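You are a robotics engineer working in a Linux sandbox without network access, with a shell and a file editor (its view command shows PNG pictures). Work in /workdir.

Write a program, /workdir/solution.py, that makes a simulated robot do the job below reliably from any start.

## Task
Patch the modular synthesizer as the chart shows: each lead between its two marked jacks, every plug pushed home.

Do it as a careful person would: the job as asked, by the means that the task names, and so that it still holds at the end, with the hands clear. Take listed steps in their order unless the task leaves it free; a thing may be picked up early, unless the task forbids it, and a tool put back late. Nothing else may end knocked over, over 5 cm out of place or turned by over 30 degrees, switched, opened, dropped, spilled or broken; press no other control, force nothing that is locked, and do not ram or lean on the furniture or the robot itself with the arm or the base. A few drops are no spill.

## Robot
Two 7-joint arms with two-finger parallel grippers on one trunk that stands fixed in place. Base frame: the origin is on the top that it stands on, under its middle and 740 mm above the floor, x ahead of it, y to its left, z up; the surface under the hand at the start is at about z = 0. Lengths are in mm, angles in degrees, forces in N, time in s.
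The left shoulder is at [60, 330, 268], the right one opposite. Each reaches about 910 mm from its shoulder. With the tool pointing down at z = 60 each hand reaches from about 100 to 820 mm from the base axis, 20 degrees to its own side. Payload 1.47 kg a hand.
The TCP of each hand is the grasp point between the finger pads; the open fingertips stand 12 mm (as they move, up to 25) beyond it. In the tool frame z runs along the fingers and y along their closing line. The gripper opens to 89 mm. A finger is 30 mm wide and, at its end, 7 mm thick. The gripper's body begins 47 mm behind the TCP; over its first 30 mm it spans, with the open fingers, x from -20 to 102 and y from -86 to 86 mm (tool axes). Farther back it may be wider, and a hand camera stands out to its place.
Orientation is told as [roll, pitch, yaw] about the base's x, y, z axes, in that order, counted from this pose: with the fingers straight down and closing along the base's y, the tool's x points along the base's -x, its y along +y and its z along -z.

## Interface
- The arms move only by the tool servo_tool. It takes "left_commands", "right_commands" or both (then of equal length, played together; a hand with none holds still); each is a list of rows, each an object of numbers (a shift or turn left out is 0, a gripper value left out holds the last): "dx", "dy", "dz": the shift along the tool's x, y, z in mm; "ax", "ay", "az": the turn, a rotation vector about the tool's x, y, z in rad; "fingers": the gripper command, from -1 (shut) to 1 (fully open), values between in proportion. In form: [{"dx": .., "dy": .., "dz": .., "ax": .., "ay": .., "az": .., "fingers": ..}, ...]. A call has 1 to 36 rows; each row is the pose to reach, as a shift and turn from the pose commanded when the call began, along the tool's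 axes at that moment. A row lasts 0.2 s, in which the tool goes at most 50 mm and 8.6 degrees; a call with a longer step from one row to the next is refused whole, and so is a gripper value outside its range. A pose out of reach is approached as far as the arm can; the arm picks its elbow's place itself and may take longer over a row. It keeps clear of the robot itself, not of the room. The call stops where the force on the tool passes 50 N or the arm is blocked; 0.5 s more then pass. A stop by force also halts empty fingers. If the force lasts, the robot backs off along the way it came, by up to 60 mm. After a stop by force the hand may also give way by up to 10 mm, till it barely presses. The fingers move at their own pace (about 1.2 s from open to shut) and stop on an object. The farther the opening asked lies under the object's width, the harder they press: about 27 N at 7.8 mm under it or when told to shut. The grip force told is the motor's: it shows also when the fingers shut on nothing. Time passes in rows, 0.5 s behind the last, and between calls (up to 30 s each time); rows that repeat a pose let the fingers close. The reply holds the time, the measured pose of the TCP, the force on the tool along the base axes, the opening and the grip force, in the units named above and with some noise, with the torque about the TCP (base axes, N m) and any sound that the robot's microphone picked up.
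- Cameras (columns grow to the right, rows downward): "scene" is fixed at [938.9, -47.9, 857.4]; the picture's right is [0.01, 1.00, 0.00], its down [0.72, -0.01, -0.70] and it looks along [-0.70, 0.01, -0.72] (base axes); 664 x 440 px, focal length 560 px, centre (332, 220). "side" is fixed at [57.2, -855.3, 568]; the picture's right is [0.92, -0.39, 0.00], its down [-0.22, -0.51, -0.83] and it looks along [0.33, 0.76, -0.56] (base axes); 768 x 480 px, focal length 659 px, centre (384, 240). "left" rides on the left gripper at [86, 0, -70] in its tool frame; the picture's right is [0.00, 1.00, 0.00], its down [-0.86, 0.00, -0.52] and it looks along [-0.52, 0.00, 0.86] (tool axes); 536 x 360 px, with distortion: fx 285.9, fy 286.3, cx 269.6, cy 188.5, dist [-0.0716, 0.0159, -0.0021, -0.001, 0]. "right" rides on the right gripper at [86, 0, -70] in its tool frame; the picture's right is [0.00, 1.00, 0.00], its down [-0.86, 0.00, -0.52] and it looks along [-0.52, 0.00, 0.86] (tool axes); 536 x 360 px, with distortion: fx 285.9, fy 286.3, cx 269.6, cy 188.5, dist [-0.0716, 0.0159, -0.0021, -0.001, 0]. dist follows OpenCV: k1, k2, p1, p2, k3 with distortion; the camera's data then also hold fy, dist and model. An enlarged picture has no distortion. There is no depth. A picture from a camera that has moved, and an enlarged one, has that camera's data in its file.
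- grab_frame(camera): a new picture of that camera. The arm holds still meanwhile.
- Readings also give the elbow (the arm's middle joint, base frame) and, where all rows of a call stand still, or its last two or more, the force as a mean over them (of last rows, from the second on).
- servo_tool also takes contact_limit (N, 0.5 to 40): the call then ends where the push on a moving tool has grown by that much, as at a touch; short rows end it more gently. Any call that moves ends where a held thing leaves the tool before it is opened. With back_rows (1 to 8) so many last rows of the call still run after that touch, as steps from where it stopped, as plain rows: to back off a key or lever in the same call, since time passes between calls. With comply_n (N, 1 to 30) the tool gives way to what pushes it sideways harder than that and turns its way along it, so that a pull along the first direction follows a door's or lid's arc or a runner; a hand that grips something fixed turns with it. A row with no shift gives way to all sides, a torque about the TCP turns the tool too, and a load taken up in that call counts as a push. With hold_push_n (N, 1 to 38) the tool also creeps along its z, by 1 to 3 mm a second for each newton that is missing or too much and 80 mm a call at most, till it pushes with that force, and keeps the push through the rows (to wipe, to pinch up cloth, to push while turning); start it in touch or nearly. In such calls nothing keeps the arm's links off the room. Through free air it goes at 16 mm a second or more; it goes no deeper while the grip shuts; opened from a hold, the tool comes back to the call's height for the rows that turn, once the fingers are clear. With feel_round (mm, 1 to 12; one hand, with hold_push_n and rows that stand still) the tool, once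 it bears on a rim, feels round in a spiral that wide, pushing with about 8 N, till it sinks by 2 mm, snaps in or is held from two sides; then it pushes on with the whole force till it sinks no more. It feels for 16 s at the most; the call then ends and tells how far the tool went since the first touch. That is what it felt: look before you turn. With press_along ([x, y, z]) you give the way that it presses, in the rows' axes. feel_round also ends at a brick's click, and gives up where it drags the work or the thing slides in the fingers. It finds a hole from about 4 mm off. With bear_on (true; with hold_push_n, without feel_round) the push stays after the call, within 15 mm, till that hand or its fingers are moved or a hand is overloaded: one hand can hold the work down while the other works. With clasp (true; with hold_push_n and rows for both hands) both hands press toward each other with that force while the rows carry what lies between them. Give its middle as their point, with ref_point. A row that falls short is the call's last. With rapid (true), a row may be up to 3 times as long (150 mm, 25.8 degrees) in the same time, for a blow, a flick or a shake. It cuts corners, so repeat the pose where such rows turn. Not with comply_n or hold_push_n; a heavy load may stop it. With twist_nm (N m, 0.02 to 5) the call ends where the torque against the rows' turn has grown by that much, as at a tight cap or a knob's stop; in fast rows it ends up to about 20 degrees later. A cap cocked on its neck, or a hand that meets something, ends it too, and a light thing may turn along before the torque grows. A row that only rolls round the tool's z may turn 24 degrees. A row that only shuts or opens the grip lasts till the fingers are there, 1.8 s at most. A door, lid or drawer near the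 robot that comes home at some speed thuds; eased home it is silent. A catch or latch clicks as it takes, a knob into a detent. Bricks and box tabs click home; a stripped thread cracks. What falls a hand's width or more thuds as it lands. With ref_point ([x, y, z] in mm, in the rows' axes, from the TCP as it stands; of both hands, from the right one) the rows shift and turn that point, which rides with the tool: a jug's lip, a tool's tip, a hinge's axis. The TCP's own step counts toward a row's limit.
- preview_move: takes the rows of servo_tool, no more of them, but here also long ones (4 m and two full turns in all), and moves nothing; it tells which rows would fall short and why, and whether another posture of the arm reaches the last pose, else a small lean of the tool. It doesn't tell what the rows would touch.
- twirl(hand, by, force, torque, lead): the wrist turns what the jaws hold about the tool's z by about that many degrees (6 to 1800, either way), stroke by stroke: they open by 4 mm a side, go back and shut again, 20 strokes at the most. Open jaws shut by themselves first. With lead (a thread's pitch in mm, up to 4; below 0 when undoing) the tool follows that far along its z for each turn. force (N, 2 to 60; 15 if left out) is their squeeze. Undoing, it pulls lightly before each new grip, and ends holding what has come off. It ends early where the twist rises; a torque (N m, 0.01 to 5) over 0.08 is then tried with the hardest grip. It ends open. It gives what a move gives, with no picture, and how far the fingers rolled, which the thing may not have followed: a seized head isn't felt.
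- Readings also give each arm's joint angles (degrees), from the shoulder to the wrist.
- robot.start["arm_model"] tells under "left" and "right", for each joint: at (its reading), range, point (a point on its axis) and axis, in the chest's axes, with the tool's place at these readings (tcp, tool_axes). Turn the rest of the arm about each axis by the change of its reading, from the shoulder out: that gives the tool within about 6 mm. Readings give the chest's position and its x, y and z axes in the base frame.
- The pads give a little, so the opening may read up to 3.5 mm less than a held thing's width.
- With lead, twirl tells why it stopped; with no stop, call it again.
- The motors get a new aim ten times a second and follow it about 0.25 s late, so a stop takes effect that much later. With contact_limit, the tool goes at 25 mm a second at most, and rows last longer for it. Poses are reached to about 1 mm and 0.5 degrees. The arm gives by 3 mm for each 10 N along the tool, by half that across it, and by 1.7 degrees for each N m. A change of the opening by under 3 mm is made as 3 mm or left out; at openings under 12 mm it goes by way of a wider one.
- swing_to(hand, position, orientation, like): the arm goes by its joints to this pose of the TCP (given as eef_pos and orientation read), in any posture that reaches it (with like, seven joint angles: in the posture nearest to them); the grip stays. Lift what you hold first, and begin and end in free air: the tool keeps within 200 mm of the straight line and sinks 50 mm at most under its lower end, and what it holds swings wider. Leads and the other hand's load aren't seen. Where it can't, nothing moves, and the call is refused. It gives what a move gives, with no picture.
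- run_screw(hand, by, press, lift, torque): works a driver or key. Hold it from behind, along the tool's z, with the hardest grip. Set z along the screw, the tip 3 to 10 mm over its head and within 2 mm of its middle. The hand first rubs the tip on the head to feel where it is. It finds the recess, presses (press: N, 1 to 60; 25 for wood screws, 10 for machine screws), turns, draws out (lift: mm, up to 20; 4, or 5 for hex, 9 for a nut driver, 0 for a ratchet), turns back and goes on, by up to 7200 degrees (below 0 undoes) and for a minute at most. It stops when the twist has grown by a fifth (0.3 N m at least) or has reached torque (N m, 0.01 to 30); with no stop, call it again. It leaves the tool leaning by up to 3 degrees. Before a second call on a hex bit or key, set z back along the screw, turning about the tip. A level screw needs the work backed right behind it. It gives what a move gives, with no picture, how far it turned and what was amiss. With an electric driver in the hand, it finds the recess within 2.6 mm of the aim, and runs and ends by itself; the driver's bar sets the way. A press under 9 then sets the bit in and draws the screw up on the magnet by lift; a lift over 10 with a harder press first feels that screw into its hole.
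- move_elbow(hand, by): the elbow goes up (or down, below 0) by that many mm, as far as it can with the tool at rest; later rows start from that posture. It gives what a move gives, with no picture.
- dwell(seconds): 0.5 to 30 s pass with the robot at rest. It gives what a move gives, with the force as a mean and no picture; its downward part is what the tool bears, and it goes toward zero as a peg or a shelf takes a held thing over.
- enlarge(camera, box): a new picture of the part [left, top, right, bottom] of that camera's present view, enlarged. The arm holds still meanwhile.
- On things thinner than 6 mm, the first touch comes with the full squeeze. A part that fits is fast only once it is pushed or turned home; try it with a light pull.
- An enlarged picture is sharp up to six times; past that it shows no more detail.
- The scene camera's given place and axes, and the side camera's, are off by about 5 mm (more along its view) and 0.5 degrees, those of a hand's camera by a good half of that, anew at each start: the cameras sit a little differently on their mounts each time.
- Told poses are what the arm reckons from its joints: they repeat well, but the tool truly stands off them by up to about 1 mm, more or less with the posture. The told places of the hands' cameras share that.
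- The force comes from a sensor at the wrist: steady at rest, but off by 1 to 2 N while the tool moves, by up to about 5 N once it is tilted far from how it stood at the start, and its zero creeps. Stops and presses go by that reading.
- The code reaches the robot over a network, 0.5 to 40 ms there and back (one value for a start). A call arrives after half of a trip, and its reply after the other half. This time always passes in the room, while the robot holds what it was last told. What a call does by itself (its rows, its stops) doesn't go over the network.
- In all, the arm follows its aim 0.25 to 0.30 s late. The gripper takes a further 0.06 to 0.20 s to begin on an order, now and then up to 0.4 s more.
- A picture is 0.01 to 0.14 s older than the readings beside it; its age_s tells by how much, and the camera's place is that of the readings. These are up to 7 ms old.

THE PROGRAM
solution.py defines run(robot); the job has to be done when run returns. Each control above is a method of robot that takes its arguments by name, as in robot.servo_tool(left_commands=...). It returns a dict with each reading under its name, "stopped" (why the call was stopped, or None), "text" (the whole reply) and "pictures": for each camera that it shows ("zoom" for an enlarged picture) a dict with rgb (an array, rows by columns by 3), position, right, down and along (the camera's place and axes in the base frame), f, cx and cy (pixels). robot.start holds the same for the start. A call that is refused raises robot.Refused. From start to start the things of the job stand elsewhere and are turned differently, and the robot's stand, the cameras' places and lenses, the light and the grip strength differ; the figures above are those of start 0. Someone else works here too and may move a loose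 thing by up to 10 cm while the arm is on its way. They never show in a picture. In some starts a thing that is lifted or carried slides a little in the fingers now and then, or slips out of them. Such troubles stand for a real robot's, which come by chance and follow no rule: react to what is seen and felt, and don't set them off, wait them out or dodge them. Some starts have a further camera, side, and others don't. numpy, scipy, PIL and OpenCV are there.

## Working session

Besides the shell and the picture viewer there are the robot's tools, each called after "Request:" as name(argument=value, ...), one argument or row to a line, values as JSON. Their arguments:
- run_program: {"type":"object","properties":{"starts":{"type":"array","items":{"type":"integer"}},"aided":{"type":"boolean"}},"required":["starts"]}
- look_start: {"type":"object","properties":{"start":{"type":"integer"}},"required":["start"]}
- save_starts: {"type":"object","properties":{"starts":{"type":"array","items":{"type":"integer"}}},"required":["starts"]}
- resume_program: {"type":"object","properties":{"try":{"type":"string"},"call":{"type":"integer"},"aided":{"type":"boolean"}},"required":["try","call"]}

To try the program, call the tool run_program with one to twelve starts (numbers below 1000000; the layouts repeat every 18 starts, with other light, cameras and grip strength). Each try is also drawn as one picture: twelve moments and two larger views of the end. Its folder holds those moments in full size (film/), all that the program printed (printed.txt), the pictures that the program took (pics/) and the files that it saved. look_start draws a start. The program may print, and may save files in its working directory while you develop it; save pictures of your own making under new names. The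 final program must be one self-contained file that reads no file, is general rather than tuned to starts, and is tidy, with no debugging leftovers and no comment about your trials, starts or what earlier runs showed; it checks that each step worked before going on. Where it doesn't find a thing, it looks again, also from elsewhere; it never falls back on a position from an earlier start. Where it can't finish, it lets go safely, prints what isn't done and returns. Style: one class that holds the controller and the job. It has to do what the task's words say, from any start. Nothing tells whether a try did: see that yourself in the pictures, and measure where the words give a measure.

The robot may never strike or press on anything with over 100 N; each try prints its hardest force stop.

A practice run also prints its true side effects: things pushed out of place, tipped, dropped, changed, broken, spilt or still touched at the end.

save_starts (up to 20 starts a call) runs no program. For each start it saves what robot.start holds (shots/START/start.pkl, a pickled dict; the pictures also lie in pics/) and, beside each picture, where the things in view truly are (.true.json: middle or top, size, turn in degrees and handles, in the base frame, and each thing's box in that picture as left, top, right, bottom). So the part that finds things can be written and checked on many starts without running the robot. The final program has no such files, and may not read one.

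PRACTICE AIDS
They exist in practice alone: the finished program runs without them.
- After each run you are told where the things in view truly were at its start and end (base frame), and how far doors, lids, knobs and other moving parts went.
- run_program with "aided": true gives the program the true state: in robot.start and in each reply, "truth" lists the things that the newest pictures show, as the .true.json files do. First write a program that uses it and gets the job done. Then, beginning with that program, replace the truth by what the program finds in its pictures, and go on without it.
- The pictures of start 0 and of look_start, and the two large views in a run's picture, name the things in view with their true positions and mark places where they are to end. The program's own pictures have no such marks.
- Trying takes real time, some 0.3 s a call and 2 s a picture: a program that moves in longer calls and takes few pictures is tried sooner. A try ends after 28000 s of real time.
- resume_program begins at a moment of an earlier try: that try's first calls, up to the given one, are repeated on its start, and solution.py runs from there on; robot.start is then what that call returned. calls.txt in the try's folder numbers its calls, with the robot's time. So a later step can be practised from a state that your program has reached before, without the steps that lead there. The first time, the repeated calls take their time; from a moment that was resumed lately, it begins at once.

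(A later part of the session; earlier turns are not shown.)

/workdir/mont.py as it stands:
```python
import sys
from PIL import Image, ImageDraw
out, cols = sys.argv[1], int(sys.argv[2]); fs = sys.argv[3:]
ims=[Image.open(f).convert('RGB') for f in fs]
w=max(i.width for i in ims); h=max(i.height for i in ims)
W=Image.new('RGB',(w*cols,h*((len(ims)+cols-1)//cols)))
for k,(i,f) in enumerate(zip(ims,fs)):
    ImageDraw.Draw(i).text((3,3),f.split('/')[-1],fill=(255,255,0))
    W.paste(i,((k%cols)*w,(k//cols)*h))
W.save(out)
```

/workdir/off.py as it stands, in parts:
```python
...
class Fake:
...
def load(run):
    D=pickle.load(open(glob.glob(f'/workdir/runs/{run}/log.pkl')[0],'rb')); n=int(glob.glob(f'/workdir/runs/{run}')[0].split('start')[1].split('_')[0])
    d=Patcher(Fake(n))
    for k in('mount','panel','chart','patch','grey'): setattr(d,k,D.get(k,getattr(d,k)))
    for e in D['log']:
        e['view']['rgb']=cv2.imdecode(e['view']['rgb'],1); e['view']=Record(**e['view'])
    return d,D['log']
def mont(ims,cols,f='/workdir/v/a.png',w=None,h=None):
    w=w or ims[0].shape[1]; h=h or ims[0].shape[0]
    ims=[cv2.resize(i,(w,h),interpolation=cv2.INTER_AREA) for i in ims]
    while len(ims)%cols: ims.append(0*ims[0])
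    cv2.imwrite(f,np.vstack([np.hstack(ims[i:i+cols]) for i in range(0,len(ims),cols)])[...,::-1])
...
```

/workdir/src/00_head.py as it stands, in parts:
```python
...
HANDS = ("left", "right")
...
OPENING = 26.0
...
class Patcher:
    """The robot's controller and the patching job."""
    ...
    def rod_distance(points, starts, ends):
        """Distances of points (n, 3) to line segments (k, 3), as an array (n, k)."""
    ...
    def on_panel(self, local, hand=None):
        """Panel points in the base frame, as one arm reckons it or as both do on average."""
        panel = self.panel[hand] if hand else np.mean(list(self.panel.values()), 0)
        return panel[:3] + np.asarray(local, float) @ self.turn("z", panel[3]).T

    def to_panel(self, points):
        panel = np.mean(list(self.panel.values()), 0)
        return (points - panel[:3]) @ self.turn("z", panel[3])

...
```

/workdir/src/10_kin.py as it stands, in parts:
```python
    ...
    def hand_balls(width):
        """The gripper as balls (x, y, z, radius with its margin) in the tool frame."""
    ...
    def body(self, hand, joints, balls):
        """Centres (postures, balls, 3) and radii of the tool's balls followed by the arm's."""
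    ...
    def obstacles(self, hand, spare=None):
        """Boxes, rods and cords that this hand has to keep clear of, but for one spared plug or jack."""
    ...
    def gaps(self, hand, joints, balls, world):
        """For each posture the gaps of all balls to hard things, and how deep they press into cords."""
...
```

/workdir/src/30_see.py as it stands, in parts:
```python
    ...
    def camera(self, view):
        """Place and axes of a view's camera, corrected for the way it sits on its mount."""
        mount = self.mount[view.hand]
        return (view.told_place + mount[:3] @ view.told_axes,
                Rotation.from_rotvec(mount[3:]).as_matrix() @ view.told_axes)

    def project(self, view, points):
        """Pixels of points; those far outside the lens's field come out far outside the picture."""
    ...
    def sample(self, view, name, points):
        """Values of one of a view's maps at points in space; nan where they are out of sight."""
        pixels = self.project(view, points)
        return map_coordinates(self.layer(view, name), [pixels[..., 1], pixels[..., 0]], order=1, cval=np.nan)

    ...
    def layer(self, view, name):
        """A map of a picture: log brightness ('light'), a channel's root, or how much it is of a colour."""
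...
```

```bash
cd /workdir && cat off.py | head -60; cat > h1.py <<'EOF'
import pickle,re,collections,numpy as np
D=[pickle.load(open(f'runs/013_start{k}/prev.pkl','rb')) for k in (0,1)]
C=collections.Counter()
for d in D:
    for o in d['out']:
        C[re.sub(r'-?\d+\.?\d*','N',o['text']).replace('left','H').replace('right','H').replace('N, ','')]+=1
for k,v in C.most_common(): print(v,k[:260])
print(D[0]['start']['arm_model']['left'])
print(D[0]['start']['arm_model']['right']['point'])
EOF
python h1.py
```

```text
import glob,pickle,sys
exec(''.join(open(f).read() for f in sorted(glob.glob('/workdir/src/[0-8]*.py'))))
np.set_printoptions(precision=1, suppress=True, linewidth=200)
class Fake:
    class Refused(Exception): pass
    def __init__(s,n): s.start=pickle.load(open(f'/workdir/shots/{n%18}/start.pkl','rb'))
def load(run):
    D=pickle.load(open(glob.glob(f'/workdir/runs/{run}/log.pkl')[0],'rb')); n=int(glob.glob(f'/workdir/runs/{run}')[0].split('start')[1].split('_')[0])
    d=Patcher(Fake(n))
    for k in('mount','panel','chart','patch','grey'): setattr(d,k,D.get(k,getattr(d,k)))
    for e in D['log']:
        e['view']['rgb']=cv2.imdecode(e['view']['rgb'],1); e['view']=Record(**e['view'])
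    return d,D['log']
def mont(ims,cols,f='/workdir/v/a.png',w=None,h=None):
    w=w or ims[0].shape[1]; h=h or ims[0].shape[0]
    ims=[cv2.resize(i,(w,h),interpolation=cv2.INTER_AREA) for i in ims]
    while len(ims)%cols: ims.append(0*ims[0])
    cv2.imwrite(f,np.vstack([np.hstack(ims[i:i+cols]) for i in range(0,len(ims),cols)])[...,::-1])
RGB=dict(zip(COLOURS,([255,0,0],[60,120,255],[255,255,0],[0,255,0])))
def top(d,side=True):
    im=np.zeros((560,700,3),np.uint8)
    f=lambda p:np.stack([350-p[...,1]/2,330-p[...,0]/2],-1).astype(int)
    g=lambda p:np.stack([350-p[...,1]/2,540-p[...,2]/2],-1).astype(int)
    cv2.rectangle(im,tuple(f(d.on_panel([92,214,0])).tolist()),tuple(f(d.on_panel([-92,-214,0])).tolist()),(90,90,90))
    for c,P in d.cords.items():
        for q in (f(P),g(P)): im[q[:,1].clip(0,559),q[:,0].clip(0,699)]=RGB[c]
    for p in d.loose:
        for h in(f,g): cv2.line(im,tuple(h(p.tip).tolist()),tuple(h(p.tip-53*p.axis).tolist()),(255,255,255))
    return im
def cmp(p,truth):
    T=[t for t in truth if t['name']==p.colour+' patch plug']; c=p.tip-36*p.axis
    if not T: return 'no truth'
    t=min(T,key=lambda t:np.linalg.norm(c-t['centre']))
    az=np.degrees(np.arctan2(p.axis[1],p.axis[0]))
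    return '%s %.2f d%s az%.0f dyaw%.0f el%.0f(%s)'%(p.colour,p.score,c-t['centre'],az,(az+90-t['yaw']+90)%180-90,np.degrees(np.arcsin(p.axis[2])),t.get('tilt'))
634 every row is in reach
225 H hand would fall short: row N (row N: the arm would meet the robot's body; short by N mm and N degrees; another posture of the arm reaches the last pose)
132 H hand would fall short: row N (row N: the arm would meet the robot's body; short by N mm and N degrees; no clear posture reaches the last pose from here)
129 H hand would fall short: row N (row N: the arm would meet the robot's body; short by N mm and N degrees; no clear posture reaches the last pose from here; it does with the tool turned by [N] degrees about the base axes)
120 H hand would fall short: row N (row N: joint N at its end (N is at the shoulder); short by N mm and N degrees; another posture of the arm reaches the last pose)
50 H hand would fall short: row N (row N: the arm would meet the other arm; short by N mm and N degrees; no clear posture reaches the last pose from here; it does with the tool turned by [N] degrees about the base axes)
28 H hand would fall short: row N (row N: joint N at its end (N is at the shoulder); short by N mm and N degrees; no clear posture reaches the last pose from here; it does with the tool turned by [N] degrees about the base axes)
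2 H hand would fall short: row N (row N: joint N at its end (N is at the shoulder); short by N mm and N degrees; no clear posture reaches the last pose from here)
{'at': [50.95, -19.84, -14.07, 123.07, -4.87, 76.23, -141.14], 'range': [[-175.0, 175.0], [-116.0, 118.0], [-175.0, 175.0], [-3.0, 181.0], [-175.0, 175.0], [-95.0, 178.0], [-175.0, 175.0]], 'point': [[60.0, 330.0, 0.0], [60.0, 330.0, 0.0], [-2.7, 407.2, 275.6], [37.4, 378.1, 292.9], [315.0, 163.0, 286.6], [315.0, 163.0, 286.6], [374.2, 115.3, 189.6]], 'axis': [[0.0, 0.0, -1.0], [0.7765, 0.6301, 0.0], [0.2138, -0.2636, -0.9406], [0.6092, 0.7887, -0.0825], [-0.7566, 0.6092, 0.2375], [0.6272, 0.7789, 0.0], [-0.0005, 0.0003, 1.0]], 'slides': [False, False, False, False, False, False, False], 'tcp': [374.3, 115.3, 39.8], 'tool_axes': [[-1.0, -0.0004, -0.0005], [-0.0004, 1.0, -0.0003], [0.0005, -0.0003, -1.0]]}
[[60.0, -330.0, 0.0], [60.0, -330.0, 0.0], [13.3, -511.8, 225.0], [55.9, -492.9, 249.1], [339.3, -289.0, 287.1], [339.3, -289.0, 287.1], [396.3, -238.8, 190.2]]
```

```bash
cd /workdir && cat > h2.py <<'EOF'
from off import *
import collections
D=[pickle.load(open(f'runs/013_start{k}/prev.pkl','rb')) for k in (0,1)]
rows=[]
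for k,dd in enumerate(D):
    d=Patcher(Fake(k)); balls=d.hand_balls(OPENING)
    for o in dd['out']:
        hand=o['hand']; other=HANDS[hand=='left']
        d.state=dict(d.state); d.state[other+'_joint angles']=np.degrees(o['other'])
        w=d.obstacles(hand); 
        c,r,_=d.body(hand,o['J'],balls)
        G=np.array([d.rod_distance(ci,w.starts,w.ends)-w.radii-r[:,None] for ci in c])
        w.floor=-500
        g=d.gaps(hand,o['J'],balls,w)[0]
        j=g.min(1).argmax(); b,ob=np.unravel_index(G[j].argmin(),G[j].shape)
        own=g[j].min()<G[j].min()-0.01
        ok='no clear' not in o['text']
        rows.append((o['kind'],ok,g[j].min(),g[j].argmin(),-1 if own else ob,'other' in o['text'].split(';')[0],c[j,g[j].argmin()]))
for kind in (False,True):
    print('kind',kind)
    for lo in range(-25,35,5):
        R=[r for r in rows if r[0]==kind and lo<=r[2]<lo+5]
        print(lo,sum(r[1] for r in R),sum(not r[1] for r in R),collections.Counter((int(r[3]),int(r[4])) for r in R if (not r[1] and lo>=0) or (r[1] and lo<-5)).most_common(9))
print(np.c_[np.arange(len(balls)),balls][[*range(20),*range(40,len(balls))]])
print(np.c_[w.starts,w.ends,w.radii])
EOF
python h2.py
```

```text
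kind False
-25 3 16 [((52, 5), 2), ((47, 3), 1)]
-20 8 31 [((52, 5), 3), ((52, 0), 2), ((47, 5), 1), ((52, 3), 1), ((51, 5), 1)]
-15 13 15 [((52, 0), 4), ((52, 3), 3), ((47, 5), 3), ((47, 3), 1), ((51, 3), 1), ((52, 5), 1)]
-10 12 25 [((52, 0), 6), ((47, 1), 2), ((47, 5), 2), ((53, 0), 1), ((47, 3), 1)]
-5 58 54 []
0 58 51 [((14, 2), 6), ((14, 4), 6), ((47, 4), 5), ((4, 2), 4), ((47, 2), 4), ((54, 5), 4), ((54, 3), 3), ((23, -1), 3), ((52, 0), 2)]
5 72 34 [((47, 2), 5), ((14, 2), 5), ((14, 4), 4), ((8, -1), 3), ((47, 4), 3), ((4, 2), 3), ((54, 5), 2), ((37, 4), 2), ((52, 5), 1)]
10 89 14 [((27, 4), 2), ((27, 2), 2), ((37, 4), 2), ((54, 5), 2), ((54, 3), 1), ((31, -1), 1), ((4, -1), 1), ((0, -1), 1), ((0, 4), 1)]
15 80 12 [((14, 4), 2), ((23, -1), 1), ((47, 2), 1), ((4, -1), 1), ((50, 5), 1), ((37, 4), 1), ((14, 2), 1), ((37, 2), 1), ((8, -1), 1)]
20 82 8 [((14, 2), 2), ((47, 3), 1), ((32, 4), 1), ((0, -1), 1), ((54, 3), 1), ((27, 4), 1), ((32, -1), 1)]
25 72 0 []
30 73 0 []
kind True
-25 11 9 [((52, 0), 6), ((53, 0), 3), ((54, 0), 1), ((56, 0), 1)]
-20 26 8 [((52, 0), 16), ((55, 0), 3), ((54, 0), 3), ((53, 0), 2), ((56, 0), 1), ((52, 5), 1)]
-15 17 4 [((52, 0), 12), ((55, 0), 2), ((52, 5), 2), ((54, 0), 1)]
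-10 20 7 [((52, 0), 11), ((53, 0), 3), ((55, 0), 2), ((52, 5), 2), ((54, 0), 2)]
-5 16 8 []
0 33 5 [((55, 0), 2), ((54, 5), 1), ((52, 3), 1), ((52, 6), 1)]
5 28 12 [((52, 3), 3), ((55, 0), 2), ((52, 6), 2), ((56, 0), 2), ((53, 6), 1), ((54, 5), 1), ((52, 5), 1)]
10 37 9 [((52, 6), 4), ((55, 0), 2), ((52, 5), 2), ((54, 5), 1)]
15 31 6 [((52, 6), 2), ((52, 3), 1), ((53, 3), 1), ((52, 5), 1), ((55, 0), 1)]
20 40 5 [((52, 6), 3), ((56, 0), 2)]
25 47 3 [((52, 5), 1), ((52, 3), 1), ((56, 0), 1)]
30 53 5 [((52, 6), 2), ((56, 0), 2), ((52, 3), 1)]
[[   0.   -12.5   16.5   22.     3. ]
 [   1.   -12.5   16.5   11.     3. ]
 [   2.   -12.5   16.5    0.     3. ]
 [   3.   -12.5   16.5  -11.     3. ]
 [   4.    12.5   16.5   22.     3. ]
 [   5.    12.5   16.5   11.     3. ]
 [   6.    12.5   16.5    0.     3. ]
 [   7.    12.5   16.5  -11.     3. ]
 [   8.     0.    16.5   22.     3. ]
 [   9.     0.    20.     9.     8. ]
 [  10.     0.    20.    -7.     8. ]
 [  11.     0.    24.   -22.    15. ]
 [  12.     0.    22.   -38.    17. ]
 [  13.     0.    41.   -35.    12. ]
 [  14.     0.    56.   -46.    13. ]
 [  15.     0.    52.   -62.    13. ]
 [  16.   -13.    40.   -58.    15. ]
 [  17.    13.    40.   -58.    15. ]
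 [  18.     0.    28.   -72.    29. ]
 [  19.     0.    23.  -102.    34. ]
 [  40.    13.   -40.   -58.    15. ]
 [  41.     0.   -28.   -72.    29. ]
 [  42.     0.   -23.  -102.    34. ]
 [  43.     0.   -17.  -135.    40. ]
 [  44.   -48.    -9.   -88.    14. ]
 [  45.   -48.    -9.  -112.    14. ]
 [  46.     0.     0.   -68.    30. ]
 [  47.    92.     0.   -82.    24. ]
 [  48.    72.     0.   -97.    13. ]
 [  49.    55.     0.  -108.    13. ]
 [  50.     0.     0.  -172.    54. ]
 [  51.     0.     0.  -208.    54. ]
 [  52.     0.     0.  -243.    58. ]]
[[   0.     0.     0.     0.     0.  1200.    25. ]
 [   0.     0.     0.     0.     0.    45.    55. ]
 [  60.   329.8    0.    60.   329.8  268.1   52. ]
 [  60.   329.8  228.1   60.   329.8  268.1   75. ]
 [  60.  -330.2    0.    60.  -330.2  268.1   52. ]
 [  60.  -330.2  228.1   60.  -330.2  268.1   75. ]
 [  60.   329.8  268.1   37.9  326.2  564.9   75. ]
 [  37.9  326.2  564.9  283.1  573.3  610.9   75. ]
 [ 283.1  573.3  610.9  340.3  611.2  578.1   70. ]
 [ 340.3  611.2  578.1  339.9  484.8  406.6   85. ]
 [ 340.3  611.2  578.1  340.2  439.3  489.9   45. ]]
```

```bash
cd /workdir && cat > h3.py <<'EOF'
from off import *
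d,L=load(sys.argv[1])
ids=[int(a) for a in sys.argv[3:]]
mont([L[i]['view'].rgb for i in ids],int(sys.argv[2]),w=536,h=358)
for i in ids: print(i,L[i]['tag'],L[i]['n'],L[i]['pose'][0],[ (t['name'][0],t['centre'],t.get('tilt')) for t in L[i]['truth'] if 'plug' in t['name']])
EOF
python h3.py 011_start1 3 50 51 53 56 57 58
```

```text
50 survey 179 [295.5 103.1 390.3] [('r', [338.0, 114.0, 60.0], 0), ('r', [320.0, 251.0, 18.0], 64), ('b', [338.0, 30.0, 60.0], 0), ('b', [338.0, 178.0, 60.0], 0), ('y', [179.0, -317.0, 8.0], 90), ('y', [164.0, -363.0, 8.0], 90), ('g', [137.0, -197.0, 8.0], 90), ('g', [149.0, -243.0, 8.0], 90)]
51 survey 181 [345.9 103.4 400.9] [('r', [338.0, 114.0, 60.0], 0), ('r', [320.0, 251.0, 18.0], 64), ('b', [338.0, 30.0, 60.0], 0), ('b', [338.0, 178.0, 60.0], 0), ('y', [179.0, -317.0, 8.0], 90), ('y', [164.0, -363.0, 8.0], 90), ('g', [137.0, -197.0, 8.0], 90), ('g', [149.0, -243.0, 8.0], 90)]
53 survey 185 [389.  288.2 414. ] [('r', [338.0, 114.0, 60.0], 0), ('r', [320.0, 251.0, 18.0], 64), ('b', [338.0, 30.0, 60.0], 0), ('b', [338.0, 178.0, 60.0], 0), ('y', [179.0, -317.0, 8.0], 90), ('y', [164.0, -363.0, 8.0], 90), ('g', [137.0, -197.0, 8.0], 90), ('g', [149.0, -243.0, 8.0], 90)]
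56 inspect 192 [344.8 286.  100.1] [('r', [338.0, 114.0, 60.0], 0), ('r', [320.0, 251.0, 18.0], 64), ('b', [338.0, 30.0, 60.0], 0), ('b', [338.0, 178.0, 60.0], 0), ('y', [179.0, -317.0, 8.0], 90), ('y', [164.0, -363.0, 8.0], 90), ('g', [137.0, -197.0, 8.0], 90), ('g', [149.0, -243.0, 8.0], 90)]
57 inspect 194 [324.8 291.1 102.4] [('r', [338.0, 114.0, 60.0], 0), ('r', [320.0, 251.0, 18.0], 64), ('b', [338.0, 30.0, 60.0], 0), ('b', [338.0, 178.0, 60.0], 0), ('y', [179.0, -317.0, 8.0], 90), ('y', [164.0, -363.0, 8.0], 90), ('g', [137.0, -197.0, 8.0], 90), ('g', [149.0, -243.0, 8.0], 90)]
58 inspect 196 [335.9 265.3  63.5] [('r', [338.0, 114.0, 60.0], 0), ('r', [320.0, 251.0, 18.0], 64), ('b', [338.0, 30.0, 60.0], 0), ('b', [338.0, 178.0, 60.0], 0), ('y', [179.0, -317.0, 8.0], 90), ('y', [164.0, -363.0, 8.0], 90), ('g', [137.0, -197.0, 8.0], 90), ('g', [149.0, -243.0, 8.0], 90)]
```

View /workdir/v/a.png

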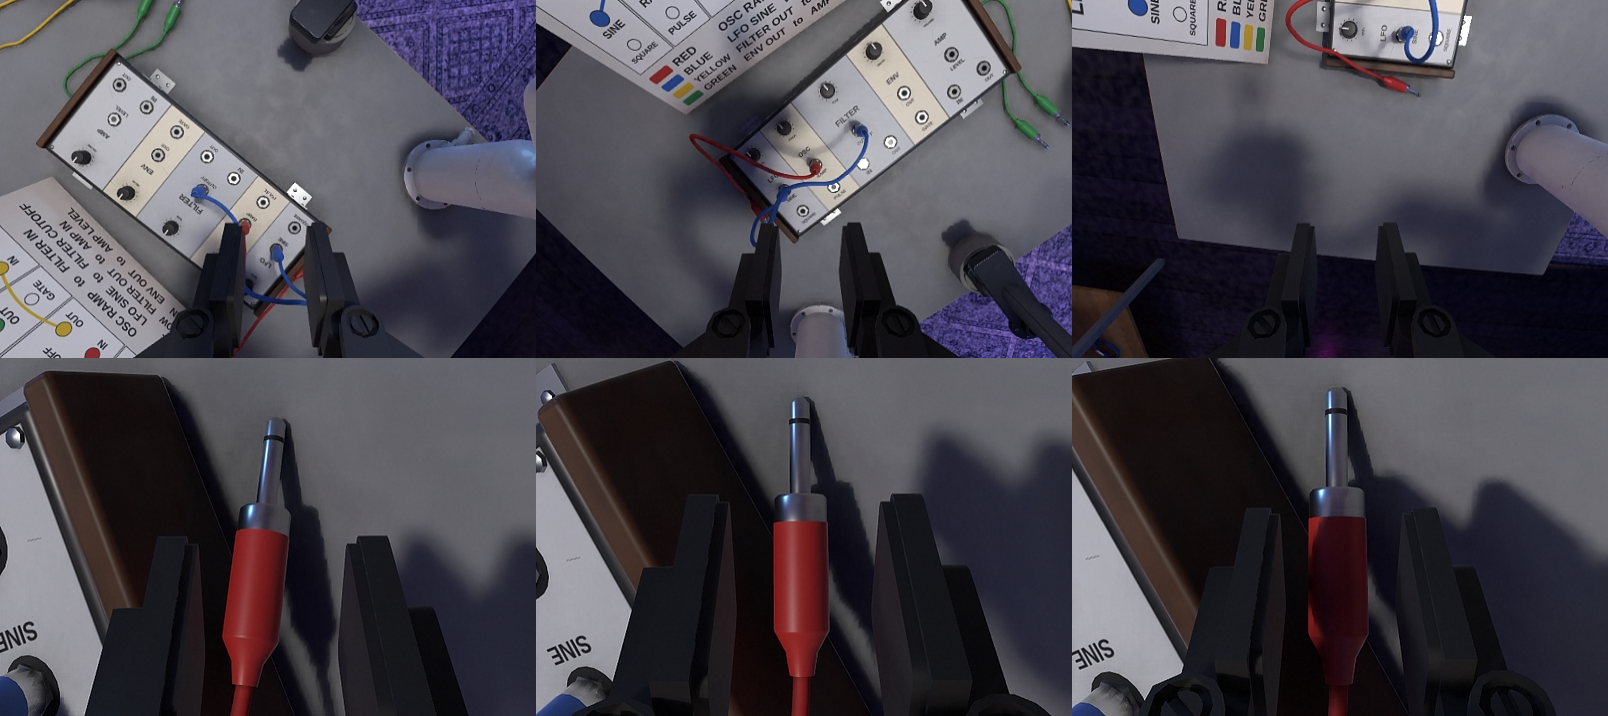

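```bash
cd /workdir && cat > h4.py <<'EOF'
from off import *
d,L=load('011_start1')
ims=[]
for i in (53,56,57,58):
    v=L[i]['view']; im=v.rgb.copy(); k=2
    im=cv2.resize(im,None,fx=k,fy=k)
    def line(a,b,c):
        P=d.project(v,d.on_panel(np.linspace(a,b,40),'left'))*k+0.5
        cv2.polylines(im,[P.round().astype(np.int32)],False,c,1)
    for y in (201,215):
        line([-92,y,6],[92,y,6],(0,255,0))
    line([-92,201,6],[-92,215,6],(0,255,0)); line([-92,215,6],[-92,215,-52],(0,255,0)); line([-92,215,-52],[92,215,-52],(255,255,0))
    ims.append(im[:714,:1072])
mont(ims,2,w=804,h=536)
EOF
python h4.py
```

```text
(no output)
```

View /workdir/v/a.png

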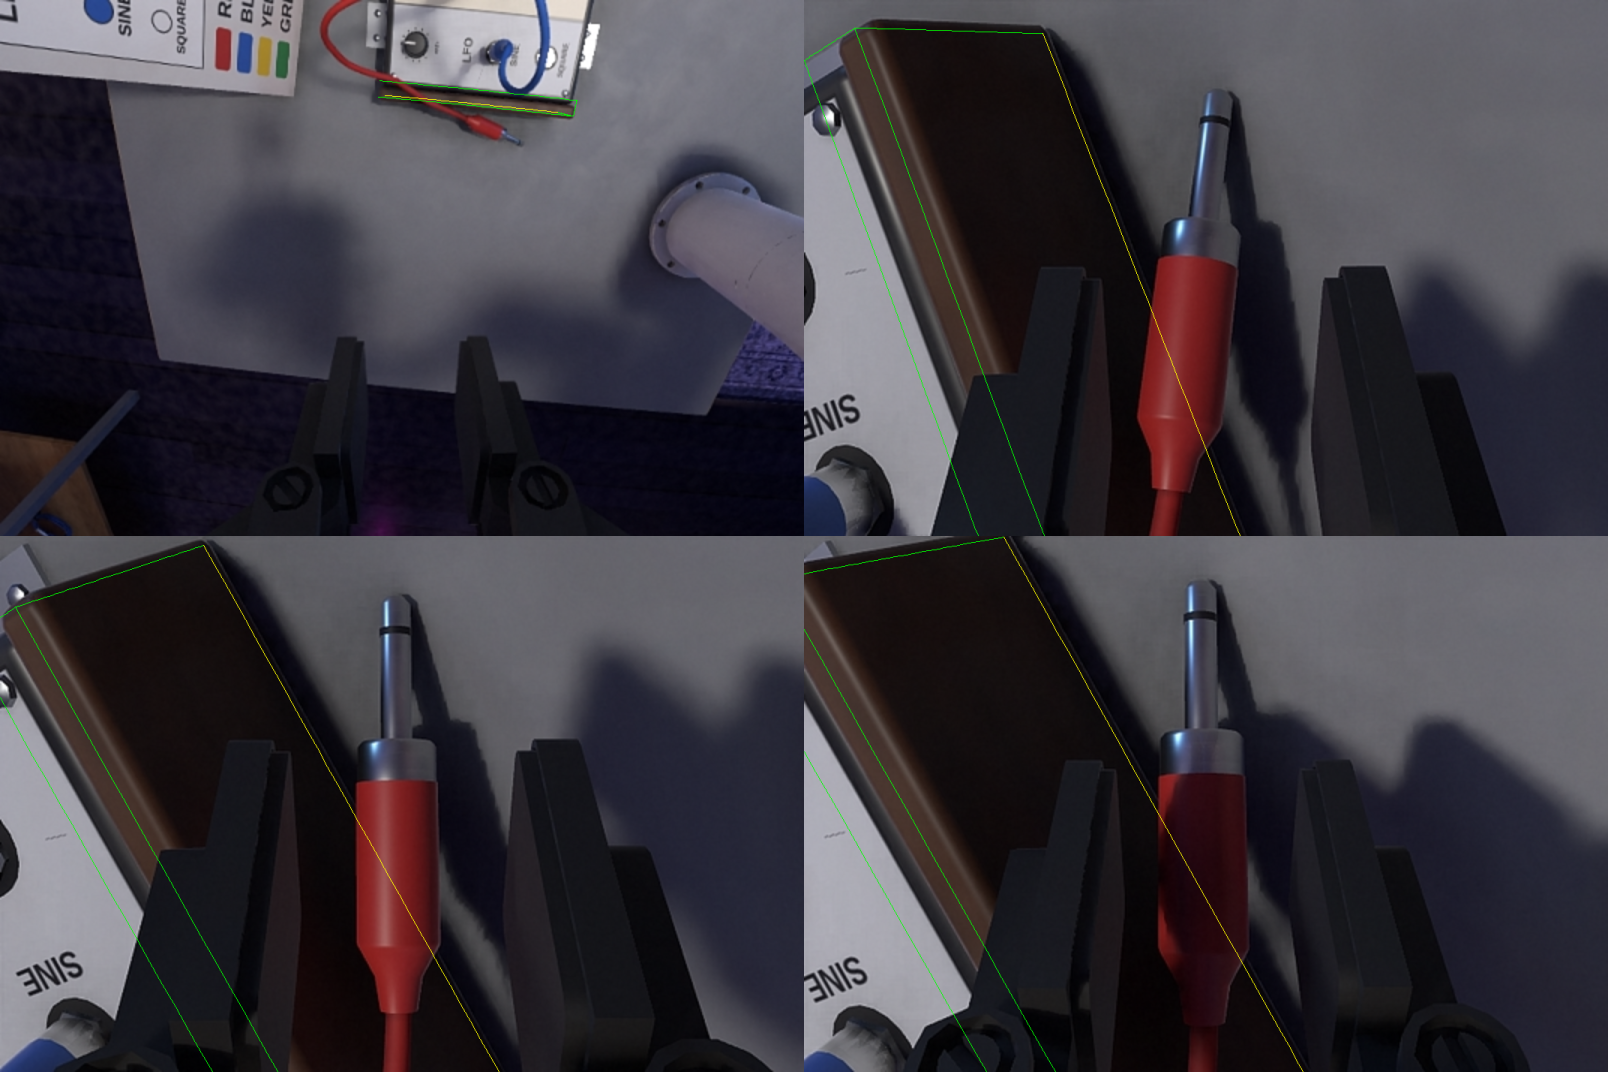

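```bash
cd /workdir && cat > h5.py <<'EOF'
from off import *
d,L=load('011_start1')
ims=[]
for sgn,hand in((1,'left'),(-1,'right')):
  ys=np.arange(190,235,0.25); zs=np.arange(20,-60,-0.25)
  acc=np.zeros((len(zs),len(ys))); n=0
  xs=np.linspace(-85,85,18)
  G=np.stack(np.meshgrid(xs,sgn*ys,zs,indexing='ij'),-1).transpose(2,1,0,3)
  P=d.on_panel(G,hand)
  for e in L:
    v=e['view']
    if v.hand!=hand or e['tag'] not in('cal','survey','check','inspect','zoom') or e['n']>300 and hand=='left' or e['n']>420: continue
    if v.dist is None and not(hand=='left' and 190<e['n']<260): continue
    l=d.layer(v,'light'); g=np.hypot(*np.gradient(l)); v.maps['g']=np.minimum(g,0.25)*(1 if v.dist is not None else 3)
    s=d.sample(v,'g',P); ok=np.isfinite(s).mean(2)>0.4
    acc+=np.where(ok,np.nanmedian(np.where(ok[...,None],s,0),2),0); v.maps={}
  im=cv2.applyColorMap((255*acc/acc.max()).astype(np.uint8),cv2.COLORMAP_JET)[...,::-1].copy()
  im=cv2.resize(im,None,fx=3,fy=3)
  for y in range(190,235,5): cv2.putText(im,str(y),(int((y-190)*12),955),0,0.4,(255,255,255)); im[::6,int((y-190)*12)]=255
  for z in range(20,-60,-10): cv2.putText(im,str(z),(0,int((20-z)*12)+12),0,0.4,(255,255,255)); im[int((20-z)*12),::6]=255
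  ims.append(im)
mont(ims,2)
EOF
python h5.py 2>&1 | grep -v -i warn | tail -5
```

```text
(no output)
```

View /workdir/v/a.png

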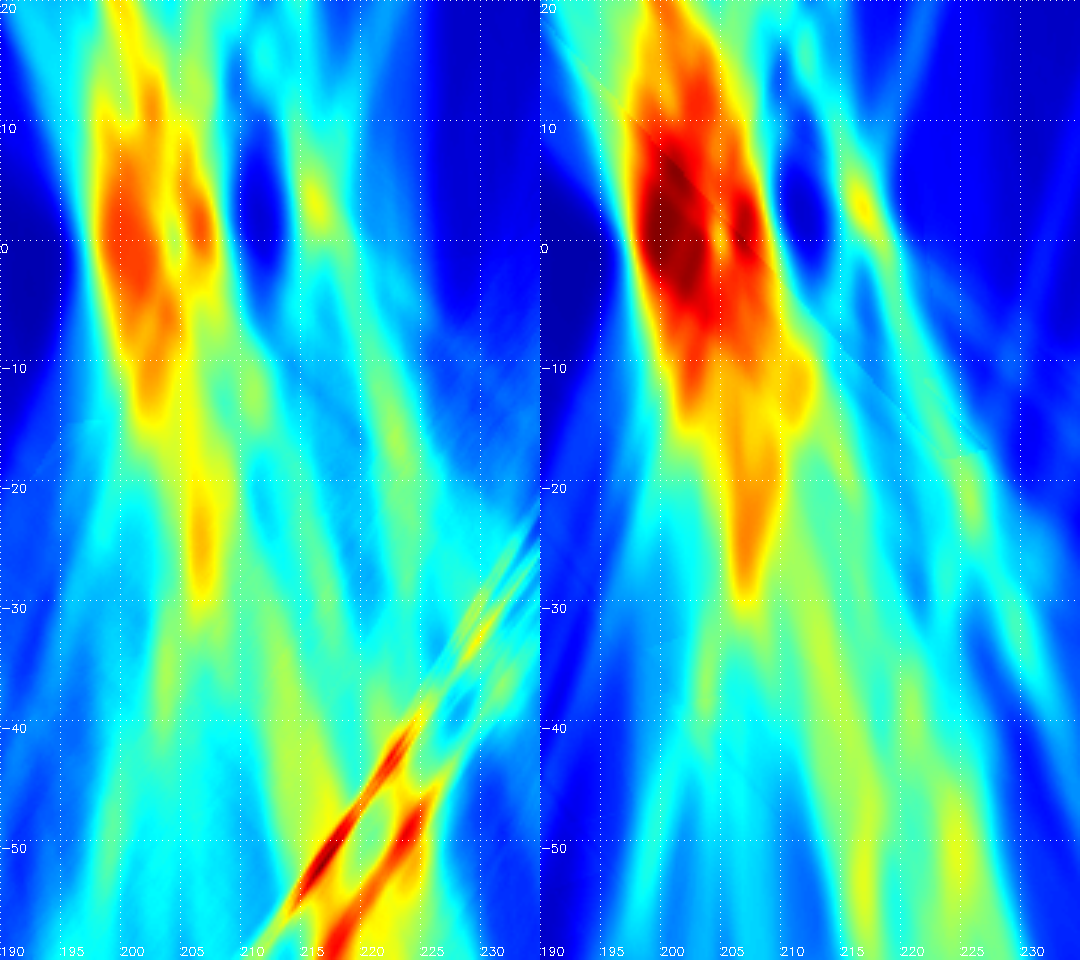

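```bash
cd /workdir && cat > h6.py <<'EOF'
from off import *
d,L=load(sys.argv[1]); last={}
for i,e in enumerate(L):
    for t in e['truth'] or []:
        if 'plug' in t['name'] and 55<t['centre'][2]<80 and t.get('tilt',0)<10:
            k=(t['name'][0],round(t['centre'][0]/5),round(t['centre'][1]/5)); 
            if last.get(k)!=t['centre'][2]: print(i,e['n'],e['tag'],t['name'],t['centre'])
            last[k]=t['centre'][2]
EOF
for k in 0 1 3 8 11 14; do echo $k; python h6.py 011_start$k | grep -v '60.0\]'; done; sed -n '/^\[c38[0-9]/,$p' runs/011_start8/trace.txt | cut -c1-200
```

```text
0
1
3
8
99 346 survey green patch plug [338.0, -4.0, 63.0]
11
14
[c388 481s p112] PRESS True 8.8/-1 15.2/2 18.2/2 19.8/6 21.3/12 24.0/11 26.5/11 29.2/11 ['heard: snap'] 31.2/15
[c392 487s p113] SEAT True ['AMP IN -1.5']
[c394 487s p113]   REFUSED swing_to it found no way there; nothing moved
[c410 505s p119] SURVEY right y(179 -245 9) az205 el0 s0.98
[c410 505s p119] PLAN y(179 -245 9) az205 el0 s0.98 -> FILTER OUT slant 62 side [0. 0. 1.] J(88 -27 -59 154 -18 71 -157) cost -7.9 burden (0 0 0 0)
[c413 511s p120]  inspect y(180 -245 7) az206 el-3 s0.78
[c415 514s p121]  inspect y(180 -245 7) az206 el-4 s0.80
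[c417 516s p122]  inspect y(180 -245 7) az206 el-5 s0.82
[c420 521s p123]  measure True [44.  -0.1 48.4] slant 63.2 s0.80 w 15.2 F (1 0 -1)
[c423 526s p123]   REFUSED swing_to it found no way there; nothing moved
[c427 532s p124]  measure True [45.  -0.1 48. ] slant 62.8 s0.81 w 15.2 F (0 0 -0)
[c427 532s p124] CARRY 228 (128 16 -54 171 20 -58 -167) snag 0
[c431 536s p125]   touch shift enter (279 38 115) (0 0 0)
[c433 537s p126]  measure True [44.6  0.  48.2] slant 63.0 s0.81 w 15.2 F (0 0 -0)
[c435 541s p126] ENTER True tries 2
[c446 552s p126] PRESS True 8.9/0 13.6/5 16.8/5 18.7/8 19.9/12 20.8/16 23.7/15 26.3/15 29.2/16 ['heard: snap'] 31.0/18
[c450 557s p127] SEAT True ['FILTER OUT -0.5']
[c457 573s p128] CHECK right ['AMP LEVEL -0.5', 'ENV OUT 3.0', 'AMP IN 0.0', 'FILTER OUT 0.0']
```

```bash
cd /workdir && ls runs/011_start8/pics | grep -e side -e scene | tr '\n' ' '; sed -n '336,348p' runs/011_start8/calls.txt; sed -n '/^\[c3[0-4][0-9]/p' runs/011_start8/trace.txt | cut -c1-200; python h6.py 011_start8
```

```text
000_scene.json 000_scene.png 000_side.json 000_side.png 071_side.json 071_side.png 092_side.json 092_side.png 127_side.json 127_side.png 149_side.json 149_side.png 181_side.json 181_side.png 202_side.json 202_side.png 244_side.json 244_side.png 263_side.json 263_side.png 313_side.json 313_side.png 332_side.json 332_side.png 364_side.json 364_side.png 384_side.json 384_side.png 415_side.json 415_side.png 438_side.json 438_side.png 474_side.json 474_side.png 498_side.json 498_side.png 336 418.6 s servo_tool
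337 419.4 s servo_tool
338 420.8 s servo_tool
339 422.7 s servo_tool
340 425.2 s servo_tool
341 425.2 s enlarge
342 425.3 s grab_frame
343 428.0 s swing_to
344 429.3 s swing_to
345 431.1 s swing_to
346 431.1 s grab_frame
347 434.1 s swing_to
348 434.1 s grab_frame
[c306 377s p91] SURVEY right y(137 -231 9) az174 el0 s0.98; y(131 -279 9) az174 el0 s0.96; g(284 -207 8) az203 el-10 s0.84
[c306 377s p91] PLAN g(284 -207 8) az203 el-10 s0.84 -> ENV OUT slant 45 side [ 0.  -0.5  0.9] J(15 14 -3 125 12 82 149) cost -16.3 burden (0 0 0 0)
[c309 387s p92]  inspect g(292 -207 3) az207 el-26 s0.84
[c309 387s p92] PLAN g(292 -207 3) az207 el-26 s1.00 -> ENV OUT slant 45 side [-0.1 -0.6  0.8] J(16 -2 -5 141 13 67 140) cost -16.8 burden (0 0 0 0)
[c311 389s p93]  inspect g(291 -208 3) az207 el-26 s0.87
[c313 392s p94]  inspect g(291 -207 3) az207 el-27 s0.85
[c315 394s p95]  inspect g(291 -208 3) az207 el-26 s0.80
[c318 398s p96]  measure True [31.9 -0.2 63.4] slant 46.0 s0.78 w 15.6 F (1 -0 -1)
[c322 404s p97]  measure True [32.5  0.7 63.4] slant 46.7 s0.79 w 15.6 F (1 -0 -0)
[c322 404s p97] CARRY 336 (25 18 4 110 34 85 40) snag 0
[c326 409s p98] ENTER True tries 1
[c337 419s p98] PRESS True 9.7/-0 12.6/7 17.0/5 18.3/11 18.8/15 20.2/18 21.1/22 26.4/15 29.2/15 ['heard: snap'] 31.7/16
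[c341 425s p99] SEAT True ['ENV OUT -1.5']
24 76 seat blue patch plug [338.0, 228.0, 60.0]
37 125 seat blue patch plug [338.0, 80.0, 60.0]
49 172 seat red patch plug [338.0, 164.0, 60.0]
64 228 seat red patch plug [293.0, 106.0, 60.0]
84 292 seat green patch plug [338.0, -88.0, 60.0]
98 341 seat green patch plug [338.0, -4.0, 60.0]
99 346 survey green patch plug [338.0, -4.0, 63.0]
112 392 seat yellow patch plug [293.0, -62.0, 60.0]
126 450 seat yellow patch plug [293.0, 54.0, 60.0]
```

```bash
cd /workdir && python h3.py 011_start8 2 98 99 >/dev/null && cp v/a.png v/b.png && python mont.py v/a.png 2 runs/011_start8/pics/364_side.png runs/011_start8/pics/384_side.png v/b.png && python -c "
import cv2,numpy as np
a=[cv2.imread('runs/011_start8/pics/%s_side.png'%k)[40:400,200:736] for k in (364,384)]
b=cv2.imread('v/b.png')
cv2.imwrite('v/a.png',np.vstack([np.hstack(a),b]))"
```

```text
(no output)
```

View /workdir/v/a.png

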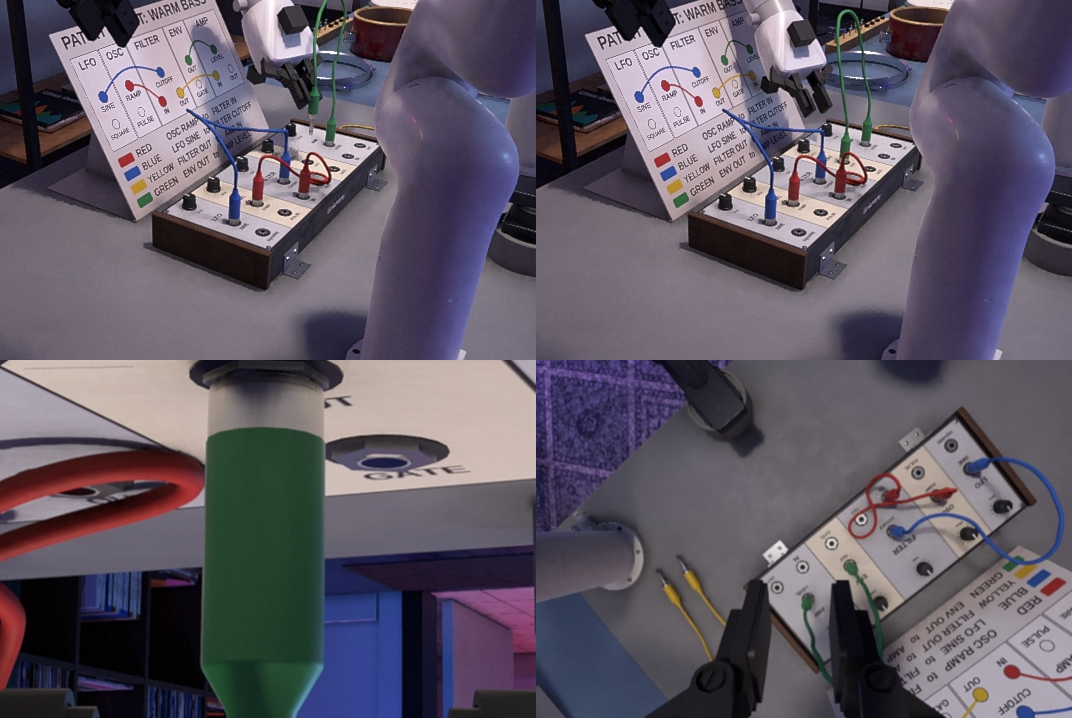

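```bash
cd /workdir && cat > h7.py <<'EOF'
from off import *
ims=[]
for r in sys.argv[1:]:
    d,L=load(r)
    C=[e for e in L if e['tag']=='check']
    for e in ([C[0]]+C[-2:] if len(C)>2 else C): ims.append(e['view'].rgb); print(r,e['n'],d.to_panel(d.camera(e['view'])[0]))
mont(ims,3)
EOF
python h7.py 011_start8 011_start0 011_start14
```

```text
011_start8 245 [ 58.6 381.4 300.3]
011_start8 457 [  58.8 -383.4  299.7]
011_start0 165 [ 58.9 381.2 303.4]
011_start0 571 [ 57.9 381.5 303.8]
011_start0 807 [  59.7 -383.4  303.6]
011_start14 277 [ 62.2 382.7 299.5]
011_start14 461 [ 61.8 383.  299.1]
011_start14 489 [  58.6 -382.1  302.7]
```

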